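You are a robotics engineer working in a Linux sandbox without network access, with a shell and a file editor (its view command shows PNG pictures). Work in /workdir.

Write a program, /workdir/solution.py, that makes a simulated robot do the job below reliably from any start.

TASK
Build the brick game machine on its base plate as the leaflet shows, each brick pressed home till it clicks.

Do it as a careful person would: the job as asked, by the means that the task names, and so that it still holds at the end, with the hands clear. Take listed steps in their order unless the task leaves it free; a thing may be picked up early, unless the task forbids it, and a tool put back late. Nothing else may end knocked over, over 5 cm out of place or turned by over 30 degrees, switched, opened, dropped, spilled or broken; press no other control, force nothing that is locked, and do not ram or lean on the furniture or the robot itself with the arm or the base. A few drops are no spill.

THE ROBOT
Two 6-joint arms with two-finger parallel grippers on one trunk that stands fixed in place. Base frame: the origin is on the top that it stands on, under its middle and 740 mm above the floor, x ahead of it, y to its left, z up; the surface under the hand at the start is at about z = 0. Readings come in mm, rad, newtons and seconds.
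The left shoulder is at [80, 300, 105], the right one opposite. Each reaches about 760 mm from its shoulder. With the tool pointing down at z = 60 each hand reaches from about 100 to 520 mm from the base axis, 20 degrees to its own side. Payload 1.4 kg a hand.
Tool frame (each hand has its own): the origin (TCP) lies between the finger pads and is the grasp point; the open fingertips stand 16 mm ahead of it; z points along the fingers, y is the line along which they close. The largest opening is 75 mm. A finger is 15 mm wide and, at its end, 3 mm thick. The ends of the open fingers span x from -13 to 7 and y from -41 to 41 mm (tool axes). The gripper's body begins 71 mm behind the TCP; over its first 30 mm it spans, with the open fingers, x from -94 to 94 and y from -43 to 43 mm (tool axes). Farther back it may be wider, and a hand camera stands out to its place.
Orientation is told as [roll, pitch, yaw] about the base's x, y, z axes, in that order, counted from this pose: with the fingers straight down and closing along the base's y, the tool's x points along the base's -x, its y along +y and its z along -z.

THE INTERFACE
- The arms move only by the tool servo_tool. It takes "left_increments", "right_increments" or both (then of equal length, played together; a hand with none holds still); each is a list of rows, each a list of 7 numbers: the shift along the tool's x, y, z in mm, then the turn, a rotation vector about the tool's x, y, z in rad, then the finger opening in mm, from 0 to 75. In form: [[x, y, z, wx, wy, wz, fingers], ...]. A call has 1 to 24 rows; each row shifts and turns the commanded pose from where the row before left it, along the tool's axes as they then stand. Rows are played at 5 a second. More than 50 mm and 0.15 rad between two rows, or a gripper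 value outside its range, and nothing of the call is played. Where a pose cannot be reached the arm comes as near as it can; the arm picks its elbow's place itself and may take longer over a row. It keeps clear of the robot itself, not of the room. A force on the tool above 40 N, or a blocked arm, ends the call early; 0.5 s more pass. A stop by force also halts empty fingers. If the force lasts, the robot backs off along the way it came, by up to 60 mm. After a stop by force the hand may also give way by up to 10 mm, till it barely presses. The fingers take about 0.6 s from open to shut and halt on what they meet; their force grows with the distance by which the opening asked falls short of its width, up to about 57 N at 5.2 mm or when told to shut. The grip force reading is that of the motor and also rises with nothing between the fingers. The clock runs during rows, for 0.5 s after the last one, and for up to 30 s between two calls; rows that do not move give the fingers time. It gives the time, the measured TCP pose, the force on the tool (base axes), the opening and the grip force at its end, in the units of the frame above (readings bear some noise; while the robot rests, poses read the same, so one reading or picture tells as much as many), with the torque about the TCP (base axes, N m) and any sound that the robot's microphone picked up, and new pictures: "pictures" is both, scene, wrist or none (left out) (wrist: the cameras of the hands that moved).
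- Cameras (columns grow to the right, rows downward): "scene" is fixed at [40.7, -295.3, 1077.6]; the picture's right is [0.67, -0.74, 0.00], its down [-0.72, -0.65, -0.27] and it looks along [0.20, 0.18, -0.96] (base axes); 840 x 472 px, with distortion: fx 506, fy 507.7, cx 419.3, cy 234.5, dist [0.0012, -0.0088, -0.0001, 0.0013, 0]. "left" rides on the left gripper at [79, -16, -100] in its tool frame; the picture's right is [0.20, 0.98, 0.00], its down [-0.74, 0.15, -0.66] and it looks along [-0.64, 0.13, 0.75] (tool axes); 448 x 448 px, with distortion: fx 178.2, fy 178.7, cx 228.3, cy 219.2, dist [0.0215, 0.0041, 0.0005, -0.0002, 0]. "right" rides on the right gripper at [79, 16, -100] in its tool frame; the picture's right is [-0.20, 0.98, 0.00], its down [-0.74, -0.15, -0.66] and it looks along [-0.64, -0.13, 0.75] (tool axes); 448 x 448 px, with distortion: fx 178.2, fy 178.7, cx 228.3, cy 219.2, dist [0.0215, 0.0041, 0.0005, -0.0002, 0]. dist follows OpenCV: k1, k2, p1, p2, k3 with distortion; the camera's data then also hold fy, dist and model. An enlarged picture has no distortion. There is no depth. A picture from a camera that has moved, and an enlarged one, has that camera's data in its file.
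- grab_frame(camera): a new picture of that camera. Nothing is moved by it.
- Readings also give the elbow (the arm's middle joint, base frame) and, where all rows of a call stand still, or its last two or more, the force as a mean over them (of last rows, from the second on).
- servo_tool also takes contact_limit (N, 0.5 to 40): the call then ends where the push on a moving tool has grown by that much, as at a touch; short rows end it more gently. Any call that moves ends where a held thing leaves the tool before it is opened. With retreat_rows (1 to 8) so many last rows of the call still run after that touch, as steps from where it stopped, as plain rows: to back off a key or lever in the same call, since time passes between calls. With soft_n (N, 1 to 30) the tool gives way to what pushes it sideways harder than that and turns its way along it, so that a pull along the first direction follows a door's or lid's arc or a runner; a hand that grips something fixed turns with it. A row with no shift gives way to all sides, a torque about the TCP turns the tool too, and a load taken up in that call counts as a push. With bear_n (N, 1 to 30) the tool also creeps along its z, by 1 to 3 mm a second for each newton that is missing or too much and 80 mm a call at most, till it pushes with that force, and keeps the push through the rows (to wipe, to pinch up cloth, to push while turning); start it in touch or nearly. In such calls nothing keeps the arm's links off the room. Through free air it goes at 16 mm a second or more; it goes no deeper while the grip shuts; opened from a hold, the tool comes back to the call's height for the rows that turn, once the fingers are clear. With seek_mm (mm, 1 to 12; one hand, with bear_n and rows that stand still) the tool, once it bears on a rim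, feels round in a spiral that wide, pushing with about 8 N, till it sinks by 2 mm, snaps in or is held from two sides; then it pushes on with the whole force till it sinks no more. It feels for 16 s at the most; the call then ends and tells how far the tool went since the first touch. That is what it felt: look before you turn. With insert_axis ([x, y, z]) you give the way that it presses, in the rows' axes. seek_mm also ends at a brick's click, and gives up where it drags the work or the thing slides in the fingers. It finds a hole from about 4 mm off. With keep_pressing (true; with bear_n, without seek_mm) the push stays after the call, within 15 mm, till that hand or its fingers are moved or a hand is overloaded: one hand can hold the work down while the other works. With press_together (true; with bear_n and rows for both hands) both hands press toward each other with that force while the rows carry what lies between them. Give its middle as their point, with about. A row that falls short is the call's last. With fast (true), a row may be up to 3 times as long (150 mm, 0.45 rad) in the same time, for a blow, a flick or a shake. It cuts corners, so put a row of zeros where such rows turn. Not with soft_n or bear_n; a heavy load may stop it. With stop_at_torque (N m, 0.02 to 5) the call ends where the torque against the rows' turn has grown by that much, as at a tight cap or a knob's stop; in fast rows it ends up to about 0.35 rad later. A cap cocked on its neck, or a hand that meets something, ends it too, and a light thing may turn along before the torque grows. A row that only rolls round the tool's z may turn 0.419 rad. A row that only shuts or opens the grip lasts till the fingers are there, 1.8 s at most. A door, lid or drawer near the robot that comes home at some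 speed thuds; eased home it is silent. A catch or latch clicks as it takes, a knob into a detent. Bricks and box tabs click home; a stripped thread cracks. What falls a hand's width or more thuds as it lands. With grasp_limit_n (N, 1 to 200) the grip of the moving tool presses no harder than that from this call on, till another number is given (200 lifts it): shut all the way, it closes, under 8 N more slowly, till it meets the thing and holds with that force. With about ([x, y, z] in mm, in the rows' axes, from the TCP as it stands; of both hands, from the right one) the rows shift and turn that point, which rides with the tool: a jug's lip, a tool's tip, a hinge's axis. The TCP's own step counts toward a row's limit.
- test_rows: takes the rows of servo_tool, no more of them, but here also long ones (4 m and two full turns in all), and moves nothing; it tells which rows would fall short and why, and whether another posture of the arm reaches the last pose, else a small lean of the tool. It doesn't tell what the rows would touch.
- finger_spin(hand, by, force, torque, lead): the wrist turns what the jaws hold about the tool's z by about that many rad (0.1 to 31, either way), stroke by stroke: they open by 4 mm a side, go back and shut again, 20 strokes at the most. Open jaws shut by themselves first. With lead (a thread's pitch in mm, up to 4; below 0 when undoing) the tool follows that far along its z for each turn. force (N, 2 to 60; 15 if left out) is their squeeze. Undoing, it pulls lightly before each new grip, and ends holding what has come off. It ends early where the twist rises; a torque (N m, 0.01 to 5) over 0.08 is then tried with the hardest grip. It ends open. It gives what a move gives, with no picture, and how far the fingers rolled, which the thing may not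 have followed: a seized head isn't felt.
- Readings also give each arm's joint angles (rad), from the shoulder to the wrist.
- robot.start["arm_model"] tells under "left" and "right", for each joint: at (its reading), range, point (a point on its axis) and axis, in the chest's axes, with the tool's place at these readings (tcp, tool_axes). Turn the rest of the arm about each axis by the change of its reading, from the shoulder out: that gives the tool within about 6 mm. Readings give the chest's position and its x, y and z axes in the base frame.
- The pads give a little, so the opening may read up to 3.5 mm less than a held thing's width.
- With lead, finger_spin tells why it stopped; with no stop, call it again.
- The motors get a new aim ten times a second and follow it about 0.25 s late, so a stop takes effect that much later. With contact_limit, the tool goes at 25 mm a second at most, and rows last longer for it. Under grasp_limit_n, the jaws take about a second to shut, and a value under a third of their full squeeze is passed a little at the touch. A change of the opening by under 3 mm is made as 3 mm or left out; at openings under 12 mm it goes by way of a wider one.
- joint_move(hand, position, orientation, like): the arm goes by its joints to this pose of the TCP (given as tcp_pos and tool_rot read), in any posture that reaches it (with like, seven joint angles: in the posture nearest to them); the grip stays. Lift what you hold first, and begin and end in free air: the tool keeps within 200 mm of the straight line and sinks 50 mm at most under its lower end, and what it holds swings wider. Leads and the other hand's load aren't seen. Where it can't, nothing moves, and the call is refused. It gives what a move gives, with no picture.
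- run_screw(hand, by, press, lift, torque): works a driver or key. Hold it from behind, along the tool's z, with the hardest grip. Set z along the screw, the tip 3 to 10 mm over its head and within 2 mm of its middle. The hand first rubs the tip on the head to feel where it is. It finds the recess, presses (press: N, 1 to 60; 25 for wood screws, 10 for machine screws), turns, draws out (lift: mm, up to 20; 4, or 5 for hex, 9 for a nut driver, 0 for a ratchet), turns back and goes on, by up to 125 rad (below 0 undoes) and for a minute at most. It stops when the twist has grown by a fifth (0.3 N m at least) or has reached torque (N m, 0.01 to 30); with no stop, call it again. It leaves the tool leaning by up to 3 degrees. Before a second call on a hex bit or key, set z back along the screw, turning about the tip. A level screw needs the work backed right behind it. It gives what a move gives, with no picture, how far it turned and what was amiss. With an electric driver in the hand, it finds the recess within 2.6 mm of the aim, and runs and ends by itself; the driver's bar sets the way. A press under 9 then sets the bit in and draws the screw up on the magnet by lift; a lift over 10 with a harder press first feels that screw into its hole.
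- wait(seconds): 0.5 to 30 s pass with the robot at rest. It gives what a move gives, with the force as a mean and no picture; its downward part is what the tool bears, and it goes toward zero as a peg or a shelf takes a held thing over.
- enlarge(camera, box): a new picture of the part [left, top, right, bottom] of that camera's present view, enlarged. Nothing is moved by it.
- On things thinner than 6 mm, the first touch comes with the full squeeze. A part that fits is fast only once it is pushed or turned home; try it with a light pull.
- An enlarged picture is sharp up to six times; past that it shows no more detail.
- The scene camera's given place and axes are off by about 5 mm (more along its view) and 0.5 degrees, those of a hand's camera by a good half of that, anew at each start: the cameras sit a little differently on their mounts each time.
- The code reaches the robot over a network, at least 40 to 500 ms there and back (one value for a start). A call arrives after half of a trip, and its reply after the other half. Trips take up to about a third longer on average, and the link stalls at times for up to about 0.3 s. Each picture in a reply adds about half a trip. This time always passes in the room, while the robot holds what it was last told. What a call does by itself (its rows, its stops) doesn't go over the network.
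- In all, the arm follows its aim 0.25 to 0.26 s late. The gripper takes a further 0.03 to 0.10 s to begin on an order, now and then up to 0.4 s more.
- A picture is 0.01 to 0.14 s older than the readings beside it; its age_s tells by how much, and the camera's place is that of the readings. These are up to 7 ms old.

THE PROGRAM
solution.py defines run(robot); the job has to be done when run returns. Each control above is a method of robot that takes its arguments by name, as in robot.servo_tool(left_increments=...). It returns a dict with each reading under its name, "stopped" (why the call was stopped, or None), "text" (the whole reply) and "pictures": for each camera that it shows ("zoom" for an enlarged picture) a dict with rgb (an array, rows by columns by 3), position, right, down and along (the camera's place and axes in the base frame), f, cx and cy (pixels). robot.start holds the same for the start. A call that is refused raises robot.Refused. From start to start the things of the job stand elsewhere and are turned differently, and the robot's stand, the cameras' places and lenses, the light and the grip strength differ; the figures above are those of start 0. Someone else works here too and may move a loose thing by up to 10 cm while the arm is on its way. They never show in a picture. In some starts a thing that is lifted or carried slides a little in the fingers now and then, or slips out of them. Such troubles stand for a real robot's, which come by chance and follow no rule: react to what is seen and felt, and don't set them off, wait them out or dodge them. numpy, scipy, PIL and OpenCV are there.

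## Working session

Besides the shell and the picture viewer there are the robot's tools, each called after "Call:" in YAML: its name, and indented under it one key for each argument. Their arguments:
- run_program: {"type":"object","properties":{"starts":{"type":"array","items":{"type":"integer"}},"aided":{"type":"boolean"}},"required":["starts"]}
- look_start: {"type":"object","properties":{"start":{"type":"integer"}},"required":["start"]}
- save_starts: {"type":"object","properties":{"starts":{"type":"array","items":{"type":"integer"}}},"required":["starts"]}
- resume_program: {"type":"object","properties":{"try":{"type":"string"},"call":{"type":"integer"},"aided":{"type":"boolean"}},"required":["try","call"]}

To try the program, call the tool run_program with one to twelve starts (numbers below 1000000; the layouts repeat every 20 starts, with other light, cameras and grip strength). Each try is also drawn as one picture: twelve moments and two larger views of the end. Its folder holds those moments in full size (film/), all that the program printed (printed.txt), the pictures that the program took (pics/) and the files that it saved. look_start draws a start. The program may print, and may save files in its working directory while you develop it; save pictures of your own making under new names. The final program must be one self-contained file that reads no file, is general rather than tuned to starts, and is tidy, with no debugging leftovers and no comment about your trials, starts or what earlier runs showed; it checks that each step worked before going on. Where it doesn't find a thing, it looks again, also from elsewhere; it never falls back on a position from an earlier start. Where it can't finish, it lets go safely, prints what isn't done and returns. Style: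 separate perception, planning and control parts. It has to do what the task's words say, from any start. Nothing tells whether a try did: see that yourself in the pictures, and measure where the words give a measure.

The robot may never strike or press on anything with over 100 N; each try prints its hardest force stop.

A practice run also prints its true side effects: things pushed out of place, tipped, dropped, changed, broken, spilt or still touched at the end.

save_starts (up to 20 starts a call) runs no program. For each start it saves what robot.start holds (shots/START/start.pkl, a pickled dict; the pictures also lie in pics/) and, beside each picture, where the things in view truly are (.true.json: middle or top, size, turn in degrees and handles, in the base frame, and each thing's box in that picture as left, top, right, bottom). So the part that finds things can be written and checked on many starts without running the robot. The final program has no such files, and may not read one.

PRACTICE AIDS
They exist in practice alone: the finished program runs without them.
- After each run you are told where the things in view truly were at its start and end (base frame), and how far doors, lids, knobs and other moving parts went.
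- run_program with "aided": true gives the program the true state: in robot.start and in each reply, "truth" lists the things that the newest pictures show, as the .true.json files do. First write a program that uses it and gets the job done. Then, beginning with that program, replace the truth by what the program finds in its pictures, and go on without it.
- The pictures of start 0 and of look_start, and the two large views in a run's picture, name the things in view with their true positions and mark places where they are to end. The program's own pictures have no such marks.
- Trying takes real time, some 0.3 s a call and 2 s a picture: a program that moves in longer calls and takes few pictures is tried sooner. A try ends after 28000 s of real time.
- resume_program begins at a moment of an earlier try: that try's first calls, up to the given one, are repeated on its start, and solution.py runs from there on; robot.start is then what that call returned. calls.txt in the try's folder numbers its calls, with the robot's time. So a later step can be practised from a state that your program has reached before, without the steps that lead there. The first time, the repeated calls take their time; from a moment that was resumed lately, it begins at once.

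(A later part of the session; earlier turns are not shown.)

```bash
cd /workdir && cat src/00_head.py src/10_geometry.py src/15_arm_model.py src/20_kit.py
```

```text
"""Builds the brick game machine of the leaflet on its base plate.

Lengths are in mm, angles in rad, forces in N. A pose is a 4 x 4 matrix; a
twist is a shift followed by a rotation vector, both in the axes of the pose
that it changes.
"""
import functools
import itertools
from dataclasses import dataclass, field

import cv2
import numpy as np
from scipy.optimize import least_squares
from scipy.spatial import ConvexHull
from scipy.spatial.transform import Rotation


# =============================================================================
# Geometry
# =============================================================================

X, Y, Z = np.eye(3)
ORIGIN = np.zeros(3)


def rot(vector):
    return cv2.Rodrigues(np.asarray(vector, float))[0]


def rotvec(matrix):
    return Rotation.from_matrix(matrix).as_rotvec()


def pose(rotation=None, position=ORIGIN):
    result = np.eye(4)
    if rotation is not None:
        result[:3, :3] = rotation
    result[:3, 3] = position
    return result


def shift(vector):
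    return pose(None, vector)


def turn(vector):
    return pose(rot(vector))


def inverse(frame):
    return pose(frame[:3, :3].T, -frame[:3, :3].T @ frame[:3, 3])


def apply(frame, points):
    return np.asarray(points) @ frame[:3, :3].T + frame[:3, 3]


def twisted(frame, twist):
    return frame @ pose(rot(twist[3:]), twist[:3])


def twist_between(start, end):
    step = inverse(start) @ end
    return np.r_[step[:3, 3], rotvec(step[:3, :3])]


def norm(vectors):
    return np.linalg.norm(vectors, axis=-1)


def unit(vectors):
    return vectors / np.maximum(norm(vectors), 1e-9)[..., None]


def wrap(angle, period=2 * np.pi):
    return (angle + period / 2) % period - period / 2


def heading(frame):
    return np.arctan2(frame[1, 0], frame[0, 0])


def ring(count):
    angles = (np.arange(count) + 0.5) * 2 * np.pi / count
    return np.c_[np.cos(angles), np.sin(angles), np.zeros(count)]


def box(low, high):
    return np.array(list(itertools.product(*zip(low, high))), float)


class Solid:
    """A convex body, given by its corners and the planes of its faces."""

    def __init__(self, corners, planes=None):
        self.corners = np.asarray(corners, float)
        if planes is None:
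            planes = np.unique(ConvexHull(self.corners).equations.round(6) + 0.0, axis=0)
        self.planes = planes

    def moved(self, frame):
        normals = self.planes[:, :3] @ frame[:3, :3].T
        return Solid(apply(frame, self.corners), np.c_[normals, self.planes[:, 3] - normals @ frame[:3, 3]])

    def distance(self, points):
        """How far the points lie outside of the farthest face plane."""
        return (points @ self.planes[:, :3].T + self.planes[:, 3]).max(-1)

    def blocks(self, points, eye, margin):
        """Whether the body, grown by the margin, lies between the points and the eye."""
        height = points @ self.planes[:, :3].T + self.planes[:, 3] - margin
        slope = (eye - points) @ self.planes[:, :3].T
        slope[np.abs(slope) < 1e-9] = 1e-9
        crossing = -height / slope
        enter = np.where(slope < 0, crossing, 0).max(1)
        leave = np.where(slope > 0, crossing, 1).min(1)
        return np.maximum(enter, 0) < np.minimum(leave, 1)


# =============================================================================
# Models of the arms and grippers
# =============================================================================

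HANDS = {"left": 1, "right": -1}
MOVING_JOINTS = [0, 1, 3, 4, 5, 6]
TOOL_DOWN = np.diag([-1.0, 1.0, -1.0])
FULL_OPENING = 75.0
TIP = 16.0
FINGER_SECTIONS = [(TIP, -5.5, 2.4), (-7.0, -23.3, 6.8), (-42.0, -58.0, 23.0), (-52.0, -95.0, 28.0)]


class Chain:
    """Kinematics of one arm: a turning base, three pitch joints, a sideways wrist joint and a roll."""

    def __init__(self, model, chest, side):
        at = np.array(model["at"])[MOVING_JOINTS]
        base, shoulder, elbow, wrist, hinge, roll = np.array(model["point"])[MOVING_JOINTS] + chest
        hinge_axis = unit(np.array(model["axis"][MOVING_JOINTS[4]]))
        crossing = hinge + hinge_axis * ((roll - hinge) @ hinge_axis)
        self.mirror = -side
        self.limits = np.array(model["range"])[MOVING_JOINTS]
        self.base = np.r_[base[:2], shoulder[2]]
        self.shoulder = norm(shoulder - self.base)
        self.upper_arm, self.forearm, self.wrist = norm(elbow - shoulder), norm(wrist - elbow), norm(crossing - wrist)
        self.crook = np.arccos((wrist - elbow)[2] / self.forearm) - at[1] - at[2]
        self.tool = np.array(model["tool_axes"]) @ (np.array(model["tcp"]) + chest - crossing)

    def skeleton(self, q):
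        """A point on each joint's axis, the axes, and the tool's pose."""
        facing = rot(Z * self.mirror * q[0])
        ahead, across = facing[:, 0], facing[:, 1]
        points = [self.base, self.base + ahead * self.shoulder]
        for length, angle in ((self.upper_arm, q[1]), (self.forearm, q[1] + q[2] + self.crook),
                              (self.wrist, q[1] + q[2] + q[3])):
            points.append(points[-1] + length * (ahead * np.sin(angle) + Z * np.cos(angle)))
        wrist = facing @ rot(Y * (q[1] + q[2] + q[3]))
        tool = wrist @ rot(X * self.mirror * (q[4] - np.pi / 2)) @ rot(Z * self.mirror * q[5])
        axes = [Z * self.mirror, across, across, across, wrist[:, 0] * self.mirror, tool[:, 2] * self.mirror]
        return np.array(points + points[-1:]), np.array(axes), pose(tool, points[-1] + tool @ self.tool)

    def forward(self, q):
        return self.skeleton(q)[2]

    def jacobian(self, q, point=ORIGIN):
        """How a point of the tool frame moves and turns with the joints, in base axes."""
        points, axes, tool = self.skeleton(q)
        return np.c_[np.cross(axes, apply(tool, point) - points), axes].T

    def solve(self, tool):
        """Joint angles for a tool pose with the elbow up, or None if it is too far or too near."""
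        x, y, z = apply(tool, -self.tool) - self.base
        bearing = np.arctan2(y, x)
        local = rot(-Z * bearing) @ tool[:3, :3]
        sideways = np.arcsin(np.clip(-local[1, 2], -1, 1))
        pitch = np.arctan2(local[0, 2], local[2, 2]) % (2 * np.pi)
        roll = heading(rot(-X * sideways) @ rot(-Y * pitch) @ local)
        out = np.hypot(x, y) - self.shoulder - self.wrist * np.sin(pitch)
        up = z - self.wrist * np.cos(pitch)
        cosine = (out ** 2 + up ** 2 - self.upper_arm ** 2 - self.forearm ** 2) / (2 * self.upper_arm * self.forearm)
        if abs(cosine) > 1:
            return None
        bend = np.arccos(cosine)
        lean = np.arctan2(out, up) - np.arctan2(self.forearm * np.sin(bend), self.upper_arm + self.forearm * cosine)
        elbow = bend - self.crook
        return np.array([self.mirror * bearing, lean, elbow, pitch - lean - elbow,
                         np.pi / 2 + self.mirror * sideways, self.mirror * roll])

    def slack(self, q):
        """Angle left to the nearest joint limit; a nearly straight elbow counts as one."""
        if q is None:
            return -1.0
        return min((q - self.limits[:, 0]).min(), (self.limits[:, 1] - q).min(), q[2] + self.crook - 0.3)


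def tool_pose(position, yaw=0.0, pitch=0.0, roll=0.0):
    return pose(rot(Z * yaw) @ rot(Y * pitch) @ rot(X * roll) @ TOOL_DOWN, position)


def finger_solids(opening, sections=3):
    """Both fingers in the tool frame, section by section from the tips."""
    return [Solid([(x, side * (opening / 2 + y), z) for z, back, thickness in FINGER_SECTIONS[k:k + 2]
                   for x in (back, 6.5) for y in (0, thickness)])
            for k in range(sections) for side in (-1, 1)]


class Calibration:
    """Where tool and hand camera truly are, given the motors' angles and the way each last pushed."""

    GEAR_PLAY = np.array([2.4, 0.8, 0.6, 2.0, 1.7, 1.2]) * 1e-3
    SAG_PER_MM = np.array([0, 8, 10, 0, 0, 0]) * 1e-3 / 300
    HAND_CENTRE = np.array([-44.0, 0, -130.0])

    def __init__(self, chain, mount):
        self.chain, self.mount = chain, mount
        self.offsets = np.zeros(6)

    def deviation(self, q):
        return self.offsets - self.SAG_PER_MM * self.chain.jacobian(q, self.HAND_CENTRE)[2]

    def tool(self, q, push=0.0):
        return self.chain.forward(q + self.deviation(q) - self.GEAR_PLAY * push)

    def solve(self, tool):
        q = self.chain.solve(tool)
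        return None if q is None else q - self.deviation(q)


# =============================================================================
# The kit and the leaflet
# =============================================================================

PITCH = 16.0
BRICK_HEIGHT = 19.2
PLATE_HEIGHT = 6.4
SLOPE_LIP = 3.2
SIDE_PLAY = 0.3
STUD_HEIGHT = 4.1
STUD_RADIUS = 4.7
HOLE_RADIUS = 2.95
BOARD_HEIGHT = 9.0


class Kind:
    """A sort of piece. Its frame lies in the middle of its foot, x along it and z up."""

    def __init__(self, name, colour, length, width, height, form="box"):
        self.name, self.colour, self.height, self.form = name, colour, height, form
        self.half = np.array([length, width]) * PITCH / 2 - SIDE_PLAY
        a, b = self.half
        corners = box([-a, -b, 0], [a, b, height])
        self.studs = np.array([[(i - (length - 1) / 2) * PITCH, (j - (width - 1) / 2) * PITCH, height]
                               for i in range(length) for j in range(width)])
        self.symmetry = 4 if length == width else 2
        if form == "slope":
            profile = [(-b, 0), (-b, SLOPE_LIP), (0, height), (b, height), (b, 0)]
            corners = [(x, y, z) for x in (-a, a) for y, z in profile]
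            self.studs = self.studs[self.studs[:, 1] > 0]
            self.symmetry = 1
        elif form == "round":
            corners = np.r_[ring(24) * a, ring(24) * a + height * Z]
            self.symmetry = 24
        self.solid = Solid(corners)
        self.centre = height / 2 * Z
        stud_tops = self.studs[:, None] + ring(8) * (STUD_RADIUS - 0.5) + STUD_HEIGHT * Z
        self.extremes = np.r_[self.solid.corners, stud_tops.reshape(-1, 3)]


BASE_PLATE = Kind("grey base plate", "grey", 6, 6, PLATE_HEIGHT)
PURPLE_2X4 = Kind("purple 2x4 brick", "purple", 4, 2, BRICK_HEIGHT)
PURPLE_1X4 = Kind("purple 1x4 brick", "purple", 4, 1, BRICK_HEIGHT)
PURPLE_1X2 = Kind("purple 1x2 brick", "purple", 2, 1, BRICK_HEIGHT)
PURPLE_PLATE = Kind("purple 2x4 plate", "purple", 4, 2, PLATE_HEIGHT)
BLACK_2X2 = Kind("black 2x2 brick", "black", 2, 2, BRICK_HEIGHT)
BLACK_PLATE = Kind("black 2x4 plate", "black", 4, 2, PLATE_HEIGHT)
TEAL_2X4 = Kind("teal 2x4 brick", "teal", 4, 2, BRICK_HEIGHT)
TEAL_SLOPE = Kind("teal sloped brick", "teal", 4, 2, BRICK_HEIGHT, "slope")
YELLOW_2X4 = Kind("yellow 2x4 brick", "yellow", 4, 2, BRICK_HEIGHT)
WHITE_PLATE = Kind("white 1x2 plate", "white", 2, 1, PLATE_HEIGHT)
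RED_ROUND = Kind("red round brick", "red", 1, 1, BRICK_HEIGHT, "round")


@dataclass(eq=False)
class Part:
    """A piece at its place in the frame of the base plate."""
    kind: Kind
    frame: np.ndarray
    step: int = 0


def leaflet_part(step, kind, columns, rows, bricks_below, plates_below=0):
    """Columns count 0 to 5 from the left, rows 0 to 5 from the machine's front."""
    position = [(np.mean(columns) - 2.5) * PITCH, (np.mean(rows) - 2.5) * PITCH,
                bricks_below * BRICK_HEIGHT + (1 + plates_below) * PLATE_HEIGHT]
    runs_backward = np.ptp(rows) > np.ptp(columns)
    return Part(kind, pose(rot(Z * np.pi / 2 * runs_backward), position), step)


LEAFLET = [
    Part(BASE_PLATE, pose(), 1),
    leaflet_part(2, PURPLE_2X4, (1, 4), (3, 4), 0),
    leaflet_part(2, PURPLE_2X4, (1, 4), (1, 2), 0),
    leaflet_part(3, PURPLE_2X4, (1, 4), (3, 4), 1),
    leaflet_part(3, BLACK_2X2, (2, 3), (1, 2), 1),
    leaflet_part(4, PURPLE_1X2, (1, 1), (1, 2), 1),
    leaflet_part(4, PURPLE_1X2, (4, 4), (1, 2), 1),
    leaflet_part(5, PURPLE_2X4, (1, 2), (1, 4), 2),
    leaflet_part(5, PURPLE_2X4, (3, 4), (1, 4), 2),
    leaflet_part(6, TEAL_SLOPE, (1, 4), (2, 3), 3),
    leaflet_part(6, PURPLE_1X4, (1, 4), (4, 4), 3),
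    leaflet_part(7, BLACK_PLATE, (1, 4), (0, 1), 3),
    leaflet_part(8, WHITE_PLATE, (3, 4), (0, 0), 3, 1),
    leaflet_part(8, RED_ROUND, (1, 1), (0, 0), 3, 1),
    leaflet_part(9, TEAL_2X4, (1, 4), (3, 4), 4),
    leaflet_part(10, YELLOW_2X4, (1, 4), (2, 3), 5),
    leaflet_part(10, PURPLE_1X4, (1, 4), (4, 4), 5),
    leaflet_part(11, PURPLE_PLATE, (1, 4), (3, 4), 6),
]
```

```bash
cd /workdir && cat src/30_edges.py src/33_world.py
```

```text
# =============================================================================
# Perception: fitting brick models to the edges in a picture
# =============================================================================

EDGE, SMOOTH, RIM, STUD_FOOT = range(4)
DIRECTIONS = 16


class Picture:
    """An undistorted picture with its camera."""

    def __init__(self, data):
        self.rgb = np.ascontiguousarray(data["rgb"])
        self.f = data["f"]
        self.centre = np.array([data["cx"], data["cy"]])
        if "dist" in data:
            given = np.array([[self.f, 0, data["cx"]], [0, data["fy"], data["cy"]], [0, 0, 1]])
            square = np.array([[self.f, 0, data["cx"]], [0, self.f, data["cy"]], [0, 0, 1]])
            maps = cv2.initUndistortRectifyMap(given, np.asarray(data["dist"], float), None, square,
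                                               self.rgb.shape[1::-1], cv2.CV_32FC1)
            self.rgb = cv2.remap(self.rgb, *maps, cv2.INTER_CUBIC, borderMode=cv2.BORDER_REPLICATE)
        axes = np.array([data["right"], data["down"], data["along"]]).T
        self.frame = pose(rot(rotvec(axes)), data["position"])
        self.size = np.array(self.rgb.shape[1::-1])
        self.smooth = cv2.GaussianBlur(self.rgb.astype(np.float32), (0, 0), 0.8)
        self.slopes = [cv2.Sobel(self.smooth, -1, *order, scale=1 / 8) for order in ((1, 0), (0, 1))]
        self.grain = max(0.25, float(np.median(norm(self.slopes[0][::3, ::3]))))
        self._edge_maps = {}

    def project(self, points):
        """Pixels of points given in the camera's axes."""
        return points[..., :2] / np.maximum(points[..., 2:], 1.0) * self.f + self.centre

    def rays(self, pixels):
        flat = (np.asarray(pixels, float) - self.centre) / self.f
        return np.concatenate([flat, np.ones_like(flat[..., :1])], -1)

    def on_level(self, pixels, height):
        """Where the rays of the pixels meet a level plane of the base frame."""
        rays = self.rays(pixels) @ self.frame[:3, :3].T
        return self.frame[:3, 3] + rays * (height - self.frame[2, 3]) / np.minimum(rays[..., 2:], -1e-3)

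    def contains(self, pixels, margin=2):
        return ((pixels >= margin) & (pixels <= self.size - 1 - margin)).all(-1)

    def motion(self, frame, points):
        """Pixels of a body's points, and how they change with a twist of the body."""
        seen = apply(frame, points)
        by_shift = np.zeros((len(points), 2, 3))
        by_shift[:, 0, 0] = by_shift[:, 1, 1] = 1
        by_shift[:, :, 2] = -seen[:, :2] / seen[:, 2:]
        by_shift = by_shift @ frame[:3, :3] * (self.f / seen[:, 2])[:, None, None]
        return self.project(seen), np.concatenate([by_shift, np.cross(points[:, None], by_shift)], 2)

    def sureness(self, slope, colour):
        """From 0 to 1: how clearly a slope of colour stands out from grain and shading."""
        level = 2.2 * self.grain + 0.012 * colour.mean(-1)
        return slope ** 2 / (slope ** 2 + level ** 2)

    def edge_maps(self, blur):
        """Nearness of edges: a map for each direction of brightening, then for each line direction."""
        if blur not in self._edge_maps:
            dx, dy = self.slopes
            angle = 0.5 * np.arctan2(2 * (dx * dy).sum(2), (dx * dx - dy * dy).sum(2))
            across = dx * np.cos(angle)[..., None] + dy * np.sin(angle)[..., None]
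            slope = norm(across)
            rows, columns = np.indices(slope.shape, np.float32)
            crest = np.ones(slope.shape, bool)
            for side in (-1, 1):
                crest &= slope >= cv2.remap(slope, columns + side * np.cos(angle), rows + side * np.sin(angle),
                                            cv2.INTER_LINEAR)
            weight = crest * self.sureness(slope, self.smooth) ** 2
            angle = angle + np.float32(np.pi) * (across.sum(2) < 0)
            maps = []
            for index in range(DIRECTIONS):
                agreement = np.clip(1.5 - np.abs(wrap(angle * (DIRECTIONS / 2 / np.pi) - index, DIRECTIONS)), 0, 1)
                maps.append(cv2.GaussianBlur(weight * agreement, (0, 0), blur) * blur * 2.5)
            maps = np.array(maps)
            maps = np.minimum(np.r_[maps, maps[:DIRECTIONS // 2] + maps[DIRECTIONS // 2:]], 1)
            maps[:, [0, -1]] = maps[:, :, [0, -1]] = 0
            self._edge_maps[blur] = maps
        return self._edge_maps[blur]


def sample(image, pixels):
    pixels = pixels.astype(np.float32)
    return cv2.remap(image, pixels[..., 0], pixels[..., 1], cv2.INTER_CUBIC, borderMode=cv2.BORDER_REPLICATE)


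class Outline:
    """Points along the edges and stud rims of joined bodies; seams within one colour are left out."""

    def __init__(self, solids, colours, studs=np.zeros((0, 3))):
        self.solids = solids
        self.studs = studs[np.min([solid.distance(studs + Z) for solid in solids], 0) > 0]
        rows = []
        for solid, colour in zip(solids, colours):
            rows += self._edges(solid, [other for other, c in zip(solids, colours) if c == colour and other is not solid])
        for stud, outward in itertools.product(self.studs, ring(12)):
            along = np.cross(Z, outward)
            rows.append([*stud + outward * HOLE_RADIUS + STUD_HEIGHT * Z, *along, *Z, *Z, RIM])
            rows.append([*stud + outward * STUD_RADIUS, *along, *outward, *Z, STUD_FOOT])
        rows = np.array(rows)
        self.points, self.along, self.face_a, self.face_b = np.split(rows[:, :12], 4, 1)
        self.sort = rows[:, 12].astype(int)

    @classmethod
    def of_parts(cls, parts):
        return cls([part.kind.solid.moved(part.frame) for part in parts], [part.kind.colour for part in parts],
                   np.concatenate([apply(part.frame, part.kind.studs) for part in parts]))

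    @classmethod
    @functools.cache
    def of_kind(cls, kind):
        return cls.of_parts([Part(kind, pose())])

    @classmethod
    def of_fingertips(cls, opening):
        outline = cls(finger_solids(opening, 1), ["black", "black"])
        outline.sort[:] = SMOOTH
        return outline

    @staticmethod
    def _edges(solid, alike):
        on_face = np.abs(solid.corners @ solid.planes[:, :3].T + solid.planes[:, 3]) < 1e-3
        for i, j in itertools.combinations(range(len(solid.corners)), 2):
            faces = solid.planes[on_face[i] & on_face[j], :3]
            if len(faces) < 2:
                continue
            span = solid.corners[j] - solid.corners[i]
            count = max(1, round(norm(span) / 2.2))
            points = solid.corners[i] + np.outer((np.arange(count) + 0.5) / count, span)
            for other in alike:
                points = points[other.distance(points) > 0.5]
            for point in points:
                yield [*point, *unit(span), *faces[0], *faces[1], SMOOTH if faces[0] @ faces[1] > 0.9 else EDGE]

    def visible(self, frame, screens=()):
        """Indices of the points in sight; the frame and the screening solids are in the camera's axes."""
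        eye = inverse(frame)[:3, 3]
        view = unit(eye - self.points)
        a, b = (view * self.face_a).sum(1), (view * self.face_b).sum(1)
        facing = np.choose(self.sort, [np.maximum(a, b) > 0.04, a * b < 0, a > 0.35, (a > 0.2) & (b > 0.2)])
        index = np.flatnonzero(facing)
        for solid in self.solids:
            index = index[~solid.blocks(self.points[index], eye, -0.05)]
        for solid in screens:
            index = index[~solid.blocks(apply(frame, self.points[index]), ORIGIN, 1.0)]
        offset = self.points[index, None] - self.studs
        ray = view[index, None]
        rise = np.where(np.abs(ray[..., 2]) < 1e-6, 1e-6, ray[..., 2])
        ends = np.sort([-offset[..., 2] / rise, (STUD_HEIGHT - 0.3 - offset[..., 2]) / rise], 0)
        nearest = -(offset * ray)[..., :2].sum(2) / np.maximum((ray[..., :2] ** 2).sum(2), 1e-9)
        nearest = np.clip(nearest, np.maximum(ends[0], 1.0), ends[1])
        behind_stud = (ends[1] > 1.0) & (norm((offset + nearest[..., None] * ray)[..., :2]) < STUD_RADIUS + 0.15)
        return index[~behind_stud.any(1)]


@dataclass
class Fit:
    frame: np.ndarray        # the body in the camera's axes
    score: float             # share of its outline that lies on edges
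    rim_score: float         # the same for the stud rims alone
    information: np.ndarray  # inverse covariance of a twist of the body, from the picture alone
    count: int               # outline points in sight


class Fitter:
    """Finds the pose of an outline in a picture, from a guess with given standard deviations."""

    def __init__(self, picture, outline, screens=()):
        self.picture, self.outline, self.screens = picture, outline, screens

    def _layout(self, frame, index=None):
        """Visible points: indices, pixels, pixel motion and normals (outward at the studs)."""
        if index is None:
            index = self.outline.visible(frame, self.screens)
            index = index[self.picture.contains(self.picture.project(apply(frame, self.outline.points[index])))]
        pixels, motion = self.picture.motion(frame, self.outline.points[index])
        along = unit(np.einsum("nij,nj->ni", motion[:, :, :3], self.outline.along[index]))
        return index, pixels, motion, along[:, ::-1] * [-1, 1]

    def search(self, frame, covariance, keep=3):
        """The best distinct poses among many drawn around the guess."""
        index, pixels, motion, normals = self._layout(frame)
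        if len(index) < 12:
            return [frame]
        random = np.random.default_rng(0)
        chosen = random.permutation(len(index))[:220]
        pixels, motion, normals = pixels[chosen], motion[chosen], normals[chosen]
        layer = np.round(np.arctan2(normals[:, 1], normals[:, 0]) * DIRECTIONS / 2 / np.pi).astype(int) % DIRECTIONS
        layer = np.where(self.outline.sort[index[chosen]] >= RIM, layer, DIRECTIONS + layer % (DIRECTIONS // 2))
        root = np.linalg.cholesky(covariance)
        _, reach, axes = np.linalg.svd((motion @ root).reshape(-1, 6) / np.sqrt(len(pixels)), full_matrices=False)
        root = root @ axes.T
        effect = (motion @ root).astype(np.float32)
        width, height = self.picture.size
        maps = self.picture.edge_maps(2.0).ravel()

        def merit(draws):
            single = draws.astype(np.float32)
            u = np.clip(single @ effect[:, 0].T + np.float32(pixels[:, 0] + 0.5), 0, width - 1).astype(np.int32)
            v = np.clip(single @ effect[:, 1].T + np.float32(pixels[:, 1] + 0.5), 0, height - 1).astype(np.int32)
            return maps[(layer * height + v) * width + u].mean(1) - 0.004 * (draws ** 2).sum(1)

        count = int(np.clip(np.prod(1 + reach / 1.5) * 6, 300, 12000))
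        draws = np.r_[np.zeros((1, 6)), random.normal(size=(count, 6)) * np.where(reach > 2, 1.2, 0.5)]
        merits = merit(draws)
        best = np.argsort(-merits)[:24]
        draws, merits = draws[best], merits[best]
        for step in (3, 2.5, 2, 1.5, 1.2, 1, 0.7, 0.5):
            trials = draws[:, None] + random.normal(size=(len(draws), 24, 6)) * np.minimum(0.6 * step / reach, 0.6)
            trials[:, 0] = draws
            results = merit(trials.reshape(-1, 6)).reshape(len(draws), -1)
            draws, merits = trials[np.arange(len(draws)), results.argmax(1)], results.max(1)
        distinct = []
        for draw in draws[np.argsort(-merits)]:
            if all(norm((draw - other) * reach) > 3 for other in distinct):
                distinct.append(draw)
        return [twisted(frame, root @ draw) for draw in distinct[:keep]]

    def _crossings(self, index, pixels, normals, reach):
        """Edges that cross the normals: for each its point's number, its offset and its sureness."""
        steps = np.arange(-reach, reach + 0.01, 0.5)
        line = pixels[:, None] + normals[:, None] * steps[:, None]
        dx, dy = (sample(image, line) for image in self.picture.slopes)
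        nx, ny = normals.T[..., None, None]
        across = dx * nx + dy * ny
        slope, aslant = norm(across), norm(dx * ny - dy * nx)
        wrong_way = (self.outline.sort[index] >= RIM)[:, None] & (across.sum(2) < 0)
        weight = self.picture.sureness(slope, sample(self.picture.smooth, line)) ** 2 * ~wrong_way
        weight *= np.exp(-(aslant / (0.6 * slope + 1e-6)) ** 2)
        owner, step = np.nonzero((slope[:, 1:-1] > slope[:, :-2]) & (slope[:, 1:-1] >= slope[:, 2:]))
        before, peak, after = (slope[owner, step + k] for k in range(3))
        offset = steps[step + 1] + 0.25 * (after - before) / (2 * peak - before - after)
        return owner, offset, weight[owner, step + 1]

    def refine(self, frame, guess, covariance):
        stiffness = np.linalg.inv(covariance)
        for widths in ((2.0, 1.6, 1.3, 1.0), (1.0, 0.8, 0.6, 0.6, 0.5, 0.5, 0.5)):
            index, pixels, motion, normals = self._layout(frame)
            if len(index) < 12:
                return Fit(frame, 0.0, 0.0, np.zeros((6, 6)), len(index))
            owner, offset, sureness = self._crossings(index, pixels, normals, round(3 * widths[0]))
            effect = np.einsum("ni,nij->nj", normals, motion)[owner]
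            strayed, twist = twist_between(guess, frame), np.zeros(6)
            for width in widths:
                weight = sureness * np.exp(-0.5 * ((offset - effect @ twist) / width) ** 2)
                weight /= np.bincount(owner, weight, len(index))[owner] + 0.2
                information = effect.T @ (effect * weight[:, None]) / width ** 2
                twist = np.linalg.solve(information + stiffness,
                                        effect.T @ (weight * offset) / width ** 2 - stiffness @ strayed)
            frame = twisted(frame, twist)
        match = np.zeros(len(index))
        np.maximum.at(match, owner, np.sqrt(sureness) * np.exp(-0.5 * ((offset - effect @ twist) / 0.7) ** 2))
        rims = self.outline.sort[index] == RIM
        return Fit(frame, match.mean(), match[rims].mean() if rims.any() else match.mean(), information, len(index))

    def fit(self, guess, covariance, keep=3):
        fits = [self.refine(start, guess, covariance) for start in self.search(guess, covariance, keep)]
        return max(fits, key=lambda fit: fit.score)


def spread(shifts, turns, about=ORIGIN, axes=np.eye(3)):
    """Covariance of a twist from standard deviations of shifts along the axes and of turns about a point."""
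    lever = np.eye(6)
    lever[:3, :3] = axes
    lever[:3, 3:] = np.cross(about, np.eye(3)).T
    return lever @ np.diag(np.r_[np.ones(3) * shifts, np.ones(3) * turns] ** 2) @ lever.T


# =============================================================================
# What is known of the table
# =============================================================================

def block(frame, low, high):
    """A box as its middle's pose and its half sizes."""
    low, high = np.array(low, float), np.array(high, float)
    return frame @ shift((low + high) / 2), (high - low) / 2


class Shape:
    """Joined parts: a single piece, or the model as far as it is built."""

    def __init__(self, parts):
        self.parts, self.kind = parts, parts[0].kind
        self.outline = Outline.of_parts(parts)
        self.extremes = np.concatenate([apply(part.frame, part.kind.extremes) for part in parts])
        self.extremes = self.extremes[ConvexHull(self.extremes).vertices]
        self.centre = (self.extremes.min(0) + self.extremes.max(0)) / 2
        self.blocks = []
        for part in parts:
            corners, studs, radius = part.kind.solid.corners, part.kind.studs, STUD_RADIUS * (X + Y)
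            self.blocks += [block(part.frame, corners.min(0), corners.max(0)),
                            block(part.frame, studs.min(0) - radius, studs.max(0) + radius + STUD_HEIGHT * Z)]


@functools.cache
def piece_shape(kind):
    return Shape([Part(kind, pose())])


@functools.cache
def model_shape(count):
    return Shape(LEAFLET[:count])


@dataclass(eq=False)
class Thing:
    shape: Shape
    frame: np.ndarray
    score: float = 0.0

    @property
    def kind(self):
        return self.shape.kind

    @property
    def centre(self):
        return apply(self.frame, self.shape.centre)

    @property
    def extremes(self):
        return apply(self.frame, self.shape.extremes)

    @property
    def blocks(self):
        return [(self.frame @ frame, half) for frame, half in self.shape.blocks]


@dataclass
class Board:
    """The board that the work lies on; its sides run along the table's."""
    low: np.ndarray
    high: np.ndarray

    def inside(self, points):
        """How far within its edges the points lie."""
        return np.minimum(points[..., :2] - self.low, self.high - points[..., :2]).min(-1)

    def height(self, points):
        return BOARD_HEIGHT * (self.inside(points) > 0)


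@dataclass
class World:
    board: Board = None
    model: Thing = None
    pieces: list = field(default_factory=list)

    @property
    def things(self):
        return self.pieces + [self.model] * (self.model is not None)
```

```bash
cd /workdir && cat src/36_calibrate.py src/50_space.py src/60_arm.py
```

```text
# =============================================================================
# Perception: calibration from the fingertips and from views of the base plate
# =============================================================================

def mount_from_fingertips(picture, mount, opening):
    """The camera's true pose on the tool, and how well the fingertips were matched."""
    fit = Fitter(picture, Outline.of_fingertips(opening)).fit(
        inverse(mount), spread([3, 3, 7], 0.004, TIP * Z, mount[:3, :3]))
    return inverse(fit.frame), fit.score


@dataclass
class Sighting:
    calibration: Calibration
    q: np.ndarray
    push: np.ndarray
    plate: np.ndarray  # in the camera's axes


def calibrate_from_sightings(sightings, plate):
    """Sets the arms' joint offsets so that all views agree on a level base plate, and returns its pose."""
    arms = list({id(sighting.calibration): sighting.calibration for sighting in sightings}.values())
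    mounts = [arm.mount for arm in arms]
    usual = np.r_[[0.03] * 6, [0.004] * 3, [0.7] * 3]

    def adopt(values):
        for arm, mount, own in zip(arms, mounts, values[3:].reshape(-1, 12) * usual):
            arm.offsets = own[:6]
            arm.mount = shift(TIP * Z + own[9:]) @ turn(own[6:9]) @ shift(-TIP * Z) @ mount
        return twisted(plate, np.array([values[0], values[1], 0, 0, 0, values[2] / 100]))

    def misfit(values):
        level = adopt(values)
        errors = [twist_between(level, s.calibration.tool(s.q, s.push) @ s.calibration.mount @ s.plate)
                  for s in sightings]
        return np.r_[np.ravel(errors / np.repeat([0.7, 0.004], 3)), values[3:]]

    values = least_squares(misfit, np.zeros(3 + 12 * len(arms)), method="lm").x
    return adopt(least_squares(misfit, values, loss="soft_l1", f_scale=2.5, max_nfev=8).x)


# =============================================================================
# Planning: free space, routes and viewpoints
# =============================================================================

PARKED = np.array([0, -0.25, 1.6, 1.4, np.pi / 2, 0])
HIGHEST_PIECE = 40.0
LEAST_SLACK = 0.07


@functools.cache
def hand_balls(opening, side):
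    """Balls (x, y, z, radius) in the tool frame that cover fingers, gripper, camera and wrist."""
    levels, backs, thicknesses = np.array(FINGER_SECTIONS)[::-1].T
    balls = []
    for z in (16, 13, 9, 4, -2, -9, -18, -29, -42, -52):
        back, thickness = np.interp(z, levels, backs), np.interp(z, levels, thicknesses)
        balls += [(x, way * (opening / 2 + y), z, (TIP - z) / 20)
                  for x in np.linspace(back, 6.5, 3 if z > 0 else 6) for y in (0, thickness) for way in (-1, 1)]
    balls += [(x, y, z, 12) for x in (-86, -58, -30, -2) for y in (-36, -12, 12, 36) for z in (-70, -95)]
    balls += [(-44, 0, z, radius) for z, radius in ((-125, 36), (-166, 46), (-205, 46))]
    balls += [(85, -16 * side, -107, 19), (55, -12 * side, -120, 12), (25, -8 * side, -130, 14)]
    return np.array(balls, float)


def link_block(start, end, across, radius):
    along = unit(end - start)
    return block(pose(np.c_[np.cross(across, along), across, along], start),
                 [-radius, -radius, 0], [radius, radius, norm(end - start)])


def arm_blocks(chain, q):
    """Upper arm, forearm and hand."""
    points, axes, tool = chain.skeleton(q)
    return [link_block(points[1], points[2], axes[1], 40), link_block(points[2], points[3], axes[1], 40),
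            block(tool, [-100, -70, -260], [105, 70, 20])]


def room_blocks(world, arms):
    """Table, board, the robot's feet, and bounds that keep the hands off the leaflet and the walls."""
    far = 2000
    blocks = [block(pose(), [-52, -52, 0], [52, 52, far])]
    for arm in arms:
        foot = shift(arm.chain.base * (X + Y))
        blocks += [block(foot, [-38, -102, 0], [38, 102, 10]), block(foot, [-38, -38, 0], [38, 38, 60]),
                   block(foot, [-52, -52, 60], [56, 52, 140])]
    if world.board is None:
        blocks.append(block(pose(), [-far] * 3, [far, far, HIGHEST_PIECE]))
        back, right, left = 480, -500, 500
    else:
        blocks += [block(pose(), [-far] * 3, [far, far, 0]),
                   block(pose(), [*world.board.low, -far], [*world.board.high, BOARD_HEIGHT])]
        sides = [world.board.low[1], world.board.high[1], -390, 390, *(thing.centre[1] for thing in world.things)]
        back, right, left = world.board.high[0] + 30, min(sides) - 115, max(sides) + 115
    leaflet = shift(back * X) @ turn(0.25 * Y)
    return blocks + [block(leaflet, [0, -far, 0], [far] * 3), block(pose(), [-far, left, 0], [far] * 3),
                     block(pose(), [-far] * 3, [far, right, far])]


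class Blocks:
    """Boxes, stacked for quick measuring."""

    def __init__(self, blocks):
        frames = np.array([frame for frame, _ in blocks])
        self.axes, self.halves = frames[:, :3, :3], np.array([half for _, half in blocks])[:, None]
        self.middles = frames[:, None, :3, 3] @ self.axes

    def distances(self, points):
        beyond = np.abs(points @ self.axes - self.middles) - self.halves
        outside = np.maximum(beyond, 0)
        deepest = np.maximum(np.maximum(beyond[..., 0], beyond[..., 1]), beyond[..., 2])
        return (np.sqrt(np.einsum("bni,bni->bn", outside, outside)) + np.minimum(deepest, 0)).min(0)

    def clearance(self, frame, balls):
        return (self.distances(apply(frame, balls[:, :3])) - balls[:, 3]).min()


class Space:
    """The room that one arm has among the given things."""

    def __init__(self, arm, arms, world, things):
        self.arm = arm
        blocks = room_blocks(world, arms) + [each for thing in things for each in thing.blocks]
        for other in arms:
            if other is not arm:
                blocks += arm_blocks(other.chain, PARKED)
        self.blocks = Blocks(blocks)

    def posture(self, tool):
        q = self.arm.calibration.solve(tool)
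        return q if self.arm.chain.slack(q) >= LEAST_SLACK else None

    def clearance(self, q, opening, load=np.zeros((0, 3))):
        """The least gap around the hand and the points of its load."""
        balls = np.r_[hand_balls(round(opening), self.arm.side), np.c_[load, np.zeros(len(load))]]
        tool = self.arm.calibration.tool(q)
        own = Blocks(arm_blocks(self.arm.chain, q)[:1]).clearance(self.arm.chain.forward(q), balls)
        return min(self.blocks.clearance(tool, balls), own)

    def route(self, start, goal, opening, load=np.zeros((0, 3))):
        """Postures that lead from start to goal, over things or drawn back where need be."""
        def detours(q):
            lifted = [q + lift * np.array([0, -1, 0.3, 0, 0, 0]) for lift in (0.12, 0.3)]
            drawn_back = np.r_[q[0], PARKED[1:5], q[5]]
            return [[], lifted[:1], lifted[1:], [drawn_back], [lifted[0], drawn_back]]

        def travel(path):
            return np.r_[0, np.cumsum(norm(np.diff(path, axis=0) * [350, 350, 300, 220, 170, 100]))]

        def shortfall(path):
            marks = travel(path)
            for gone in np.arange(8, marks[-1], 16):
                q = np.array([np.interp(gone, marks, column) for column in path.T])
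                wanted = min(14, first + 0.15 * gone, last + 0.15 * (marks[-1] - gone)) - 2
                yield wanted - self.clearance(q, opening, load)

        first, last = (self.clearance(q, opening, load) for q in (start, goal))
        paths = [np.array([start, *out, *back[::-1], goal]) for out in detours(start) for back in detours(goal)]
        for path in sorted(paths, key=lambda path: travel(path)[-1]):
            if all(missing <= 0 for missing in shortfall(path)):
                return list(path[1:])
        return list(min(paths, key=lambda path: sum(max(missing, 0) for missing in shortfall(path)))[1:])

    def viewpoints(self, centre, distance):
        """Postures that show a point in the free half of the hand's picture, the steepest view first."""
        mount = self.arm.calibration.mount
        sight = mount[:3, :3] @ unit(Z - 0.58 * Y)
        bearing = np.arctan2(*(centre - self.arm.chain.base)[1::-1])
        tools = [tool_pose(ORIGIN, bearing, lean, sway) @ turn(Z * roll) for lean in np.arange(-1.0, 0.45, 0.2)
                 for sway in np.arange(-0.6, 0.65, 0.2) for roll in np.arange(-2.4, 2.5, 0.6)]
        for tool in sorted(tools, key=lambda tool: tool[2, :3] @ sight):
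            tool[:3, 3] = centre - tool[:3, :3] @ (mount[:3, 3] + distance * sight)
            q = self.posture(tool)
            if q is not None and tool[2, :3] @ sight < -0.5 and self.clearance(q, FULL_OPENING) > 20:
                yield q


# =============================================================================
# Control: one soft arm with its gripper and camera
# =============================================================================

class Setback(Exception):
    """A step did not work and may be tried anew."""


class Arm:
    """Drives the joints through their friction: each one moves only when its aim is a band ahead of it."""

    BAND = np.array([7, 25, 21, 22, 18, 18]) * 1e-3
    STIFFNESS = np.array([80, 80, 80, 10, 10, 10]) * 1e3

    def __init__(self, robot, hand):
        self.robot, self.hand, self.side = robot, hand, HANDS[hand]
        self.chain = Chain(robot.start["arm_model"][hand], np.round(robot.start["chest position"]), self.side)
        self.lens = robot.start["pictures"][hand]
        self._read(robot.start)
        self.aim = self.q.copy()
        self.home = self.q.copy()
        self.push = np.zeros(6)
        self.droop = np.zeros(6)
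        self.fingers = FULL_OPENING
        self.calibration = Calibration(self.chain, inverse(self.chain.forward(self.q)) @ Picture(self.lens).frame)

    def _read(self, reply):
        self.reply = reply
        angles = np.array(reply[f"{self.hand}_joint angles"])[MOVING_JOINTS]
        implied = self.chain.solve(tool_pose(reply[f"{self.hand}_tcp_pos"], *reply[f"{self.hand}_tool_rot"][::-1]))
        agree = implied is not None and np.abs(implied - angles).max() < 0.01
        self.q = (angles + implied) / 2 if agree else angles
        self.opening = reply[f"{self.hand}_gripper_width"]

    @property
    def tool(self):
        return self.calibration.tool(self.q, self.push)

    @property
    def camera(self):
        return self.tool @ self.calibration.mount

    def play(self, aims, step=45.0, **options):
        """Sends joint aims, one to a row unless they lie more than a step apart."""
        aims = self._paced(aims, step)
        for first in range(0, len(aims), 24):
            poses = [self.chain.forward(q) for q in [self.aim, *aims[first:first + 24]]]
            rows = [[*twist_between(a, b).tolist(), float(self.fingers)] for a, b in zip(poses, poses[1:])]
            self._read(self.robot.servo_tool(**{f"{self.hand}_increments": rows}, **options))
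            self.aim = np.array(aims[first:first + 24][-1])
            if self.reply["stopped"]:
                self.aim = self.q.copy()
                raise Setback(f"the {self.hand} arm was stopped: {self.reply['stopped']}")
            if f"{self.hand} hand out of reach" in self.reply["text"]:
                self._reset_aim()
                raise Setback(f"the {self.hand} arm fell short of its aim")

    def _reset_aim(self):
        self.aim = self.q.copy()
        self._read(self.robot.joint_move(hand=self.hand, position=self.reply[f"{self.hand}_tcp_pos"],
                                         orientation=self.reply[f"{self.hand}_tool_rot"]))

    def _paced(self, aims, step):
        """The aims with as many between them as keeps each row within the step."""
        result, last = [], self.aim
        for aim in aims:
            for count in itertools.count(1):
                between = np.linspace(last, aim, count + 1)
                poses = [self.chain.forward(q) for q in between]
                twists = np.array([twist_between(a, b) for a, b in zip(poses, poses[1:])])
                if norm(twists[:, :3]).max() <= step and norm(twists[:, 3:]).max() <= 0.14:
                    break
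            result += list(between[1:])
            last = aim
        return result

    def follow(self, path, step=45.0):
        """Takes the joints along a path, each aim leading its joint by the friction band."""
        aims, last = [], self.q
        for q in path:
            lead = np.clip((q - last) / 0.004, -1, 1)
            self.push = np.where(np.abs(lead) > 0.9, lead, self.push)
            aims.append(q - self.droop + 0.85 * self.BAND * lead)
            last = q
        self.play(aims, step)

    def settle(self, q, joints=np.ones(6)):
        """Rocks the joints with a fading swing, which leaves them in the middle of their bands."""
        swings = np.linspace(1.4, 0.65, 12) * (-1) ** np.arange(12)
        pattern = self.BAND * [1, 1, -1, 1, 1, 1] * joints
        q = np.where(joints, q, self.q)
        self.play([q - self.droop + swing * pattern for swing in [*swings, 0]])
        self.push = self.push * (1 - joints)

    def grip(self, opening, **options):
        self.fingers = opening
        self.play([self.aim] * 2, **options)

    def look(self, points, margin=12.0):
        """An enlarged picture of the hand camera that shows the given points of the base frame."""
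        seen = apply(inverse(self.camera), points)
        flat = seen[:, :2] / np.maximum(seen[:, 2:], 30)
        flat *= 1 + self.lens["dist"][0] * (flat ** 2).sum(1, keepdims=True)
        size = np.array(self.lens["rgb"].shape[1::-1])
        pixels = np.clip(flat * self.lens["f"] + [self.lens["cx"], self.lens["cy"]], 0, size)
        side = int(np.clip(np.ptp(pixels, axis=0).max() + 2 * margin, size.min() / 5, size.min()))
        left, top = np.clip((pixels.min(0) + pixels.max(0) - side) / 2, 0, size - side).astype(int).tolist()
        picture = Picture(self.robot.enlarge(camera=self.hand, box=[left, top, left + side, top + side])["pictures"]["zoom"])
        picture.frame = self.camera
        return picture

    def screens(self):
        """The fingers in the camera's axes."""
        return [solid.moved(inverse(self.calibration.mount)) for solid in finger_solids(self.opening)]
```

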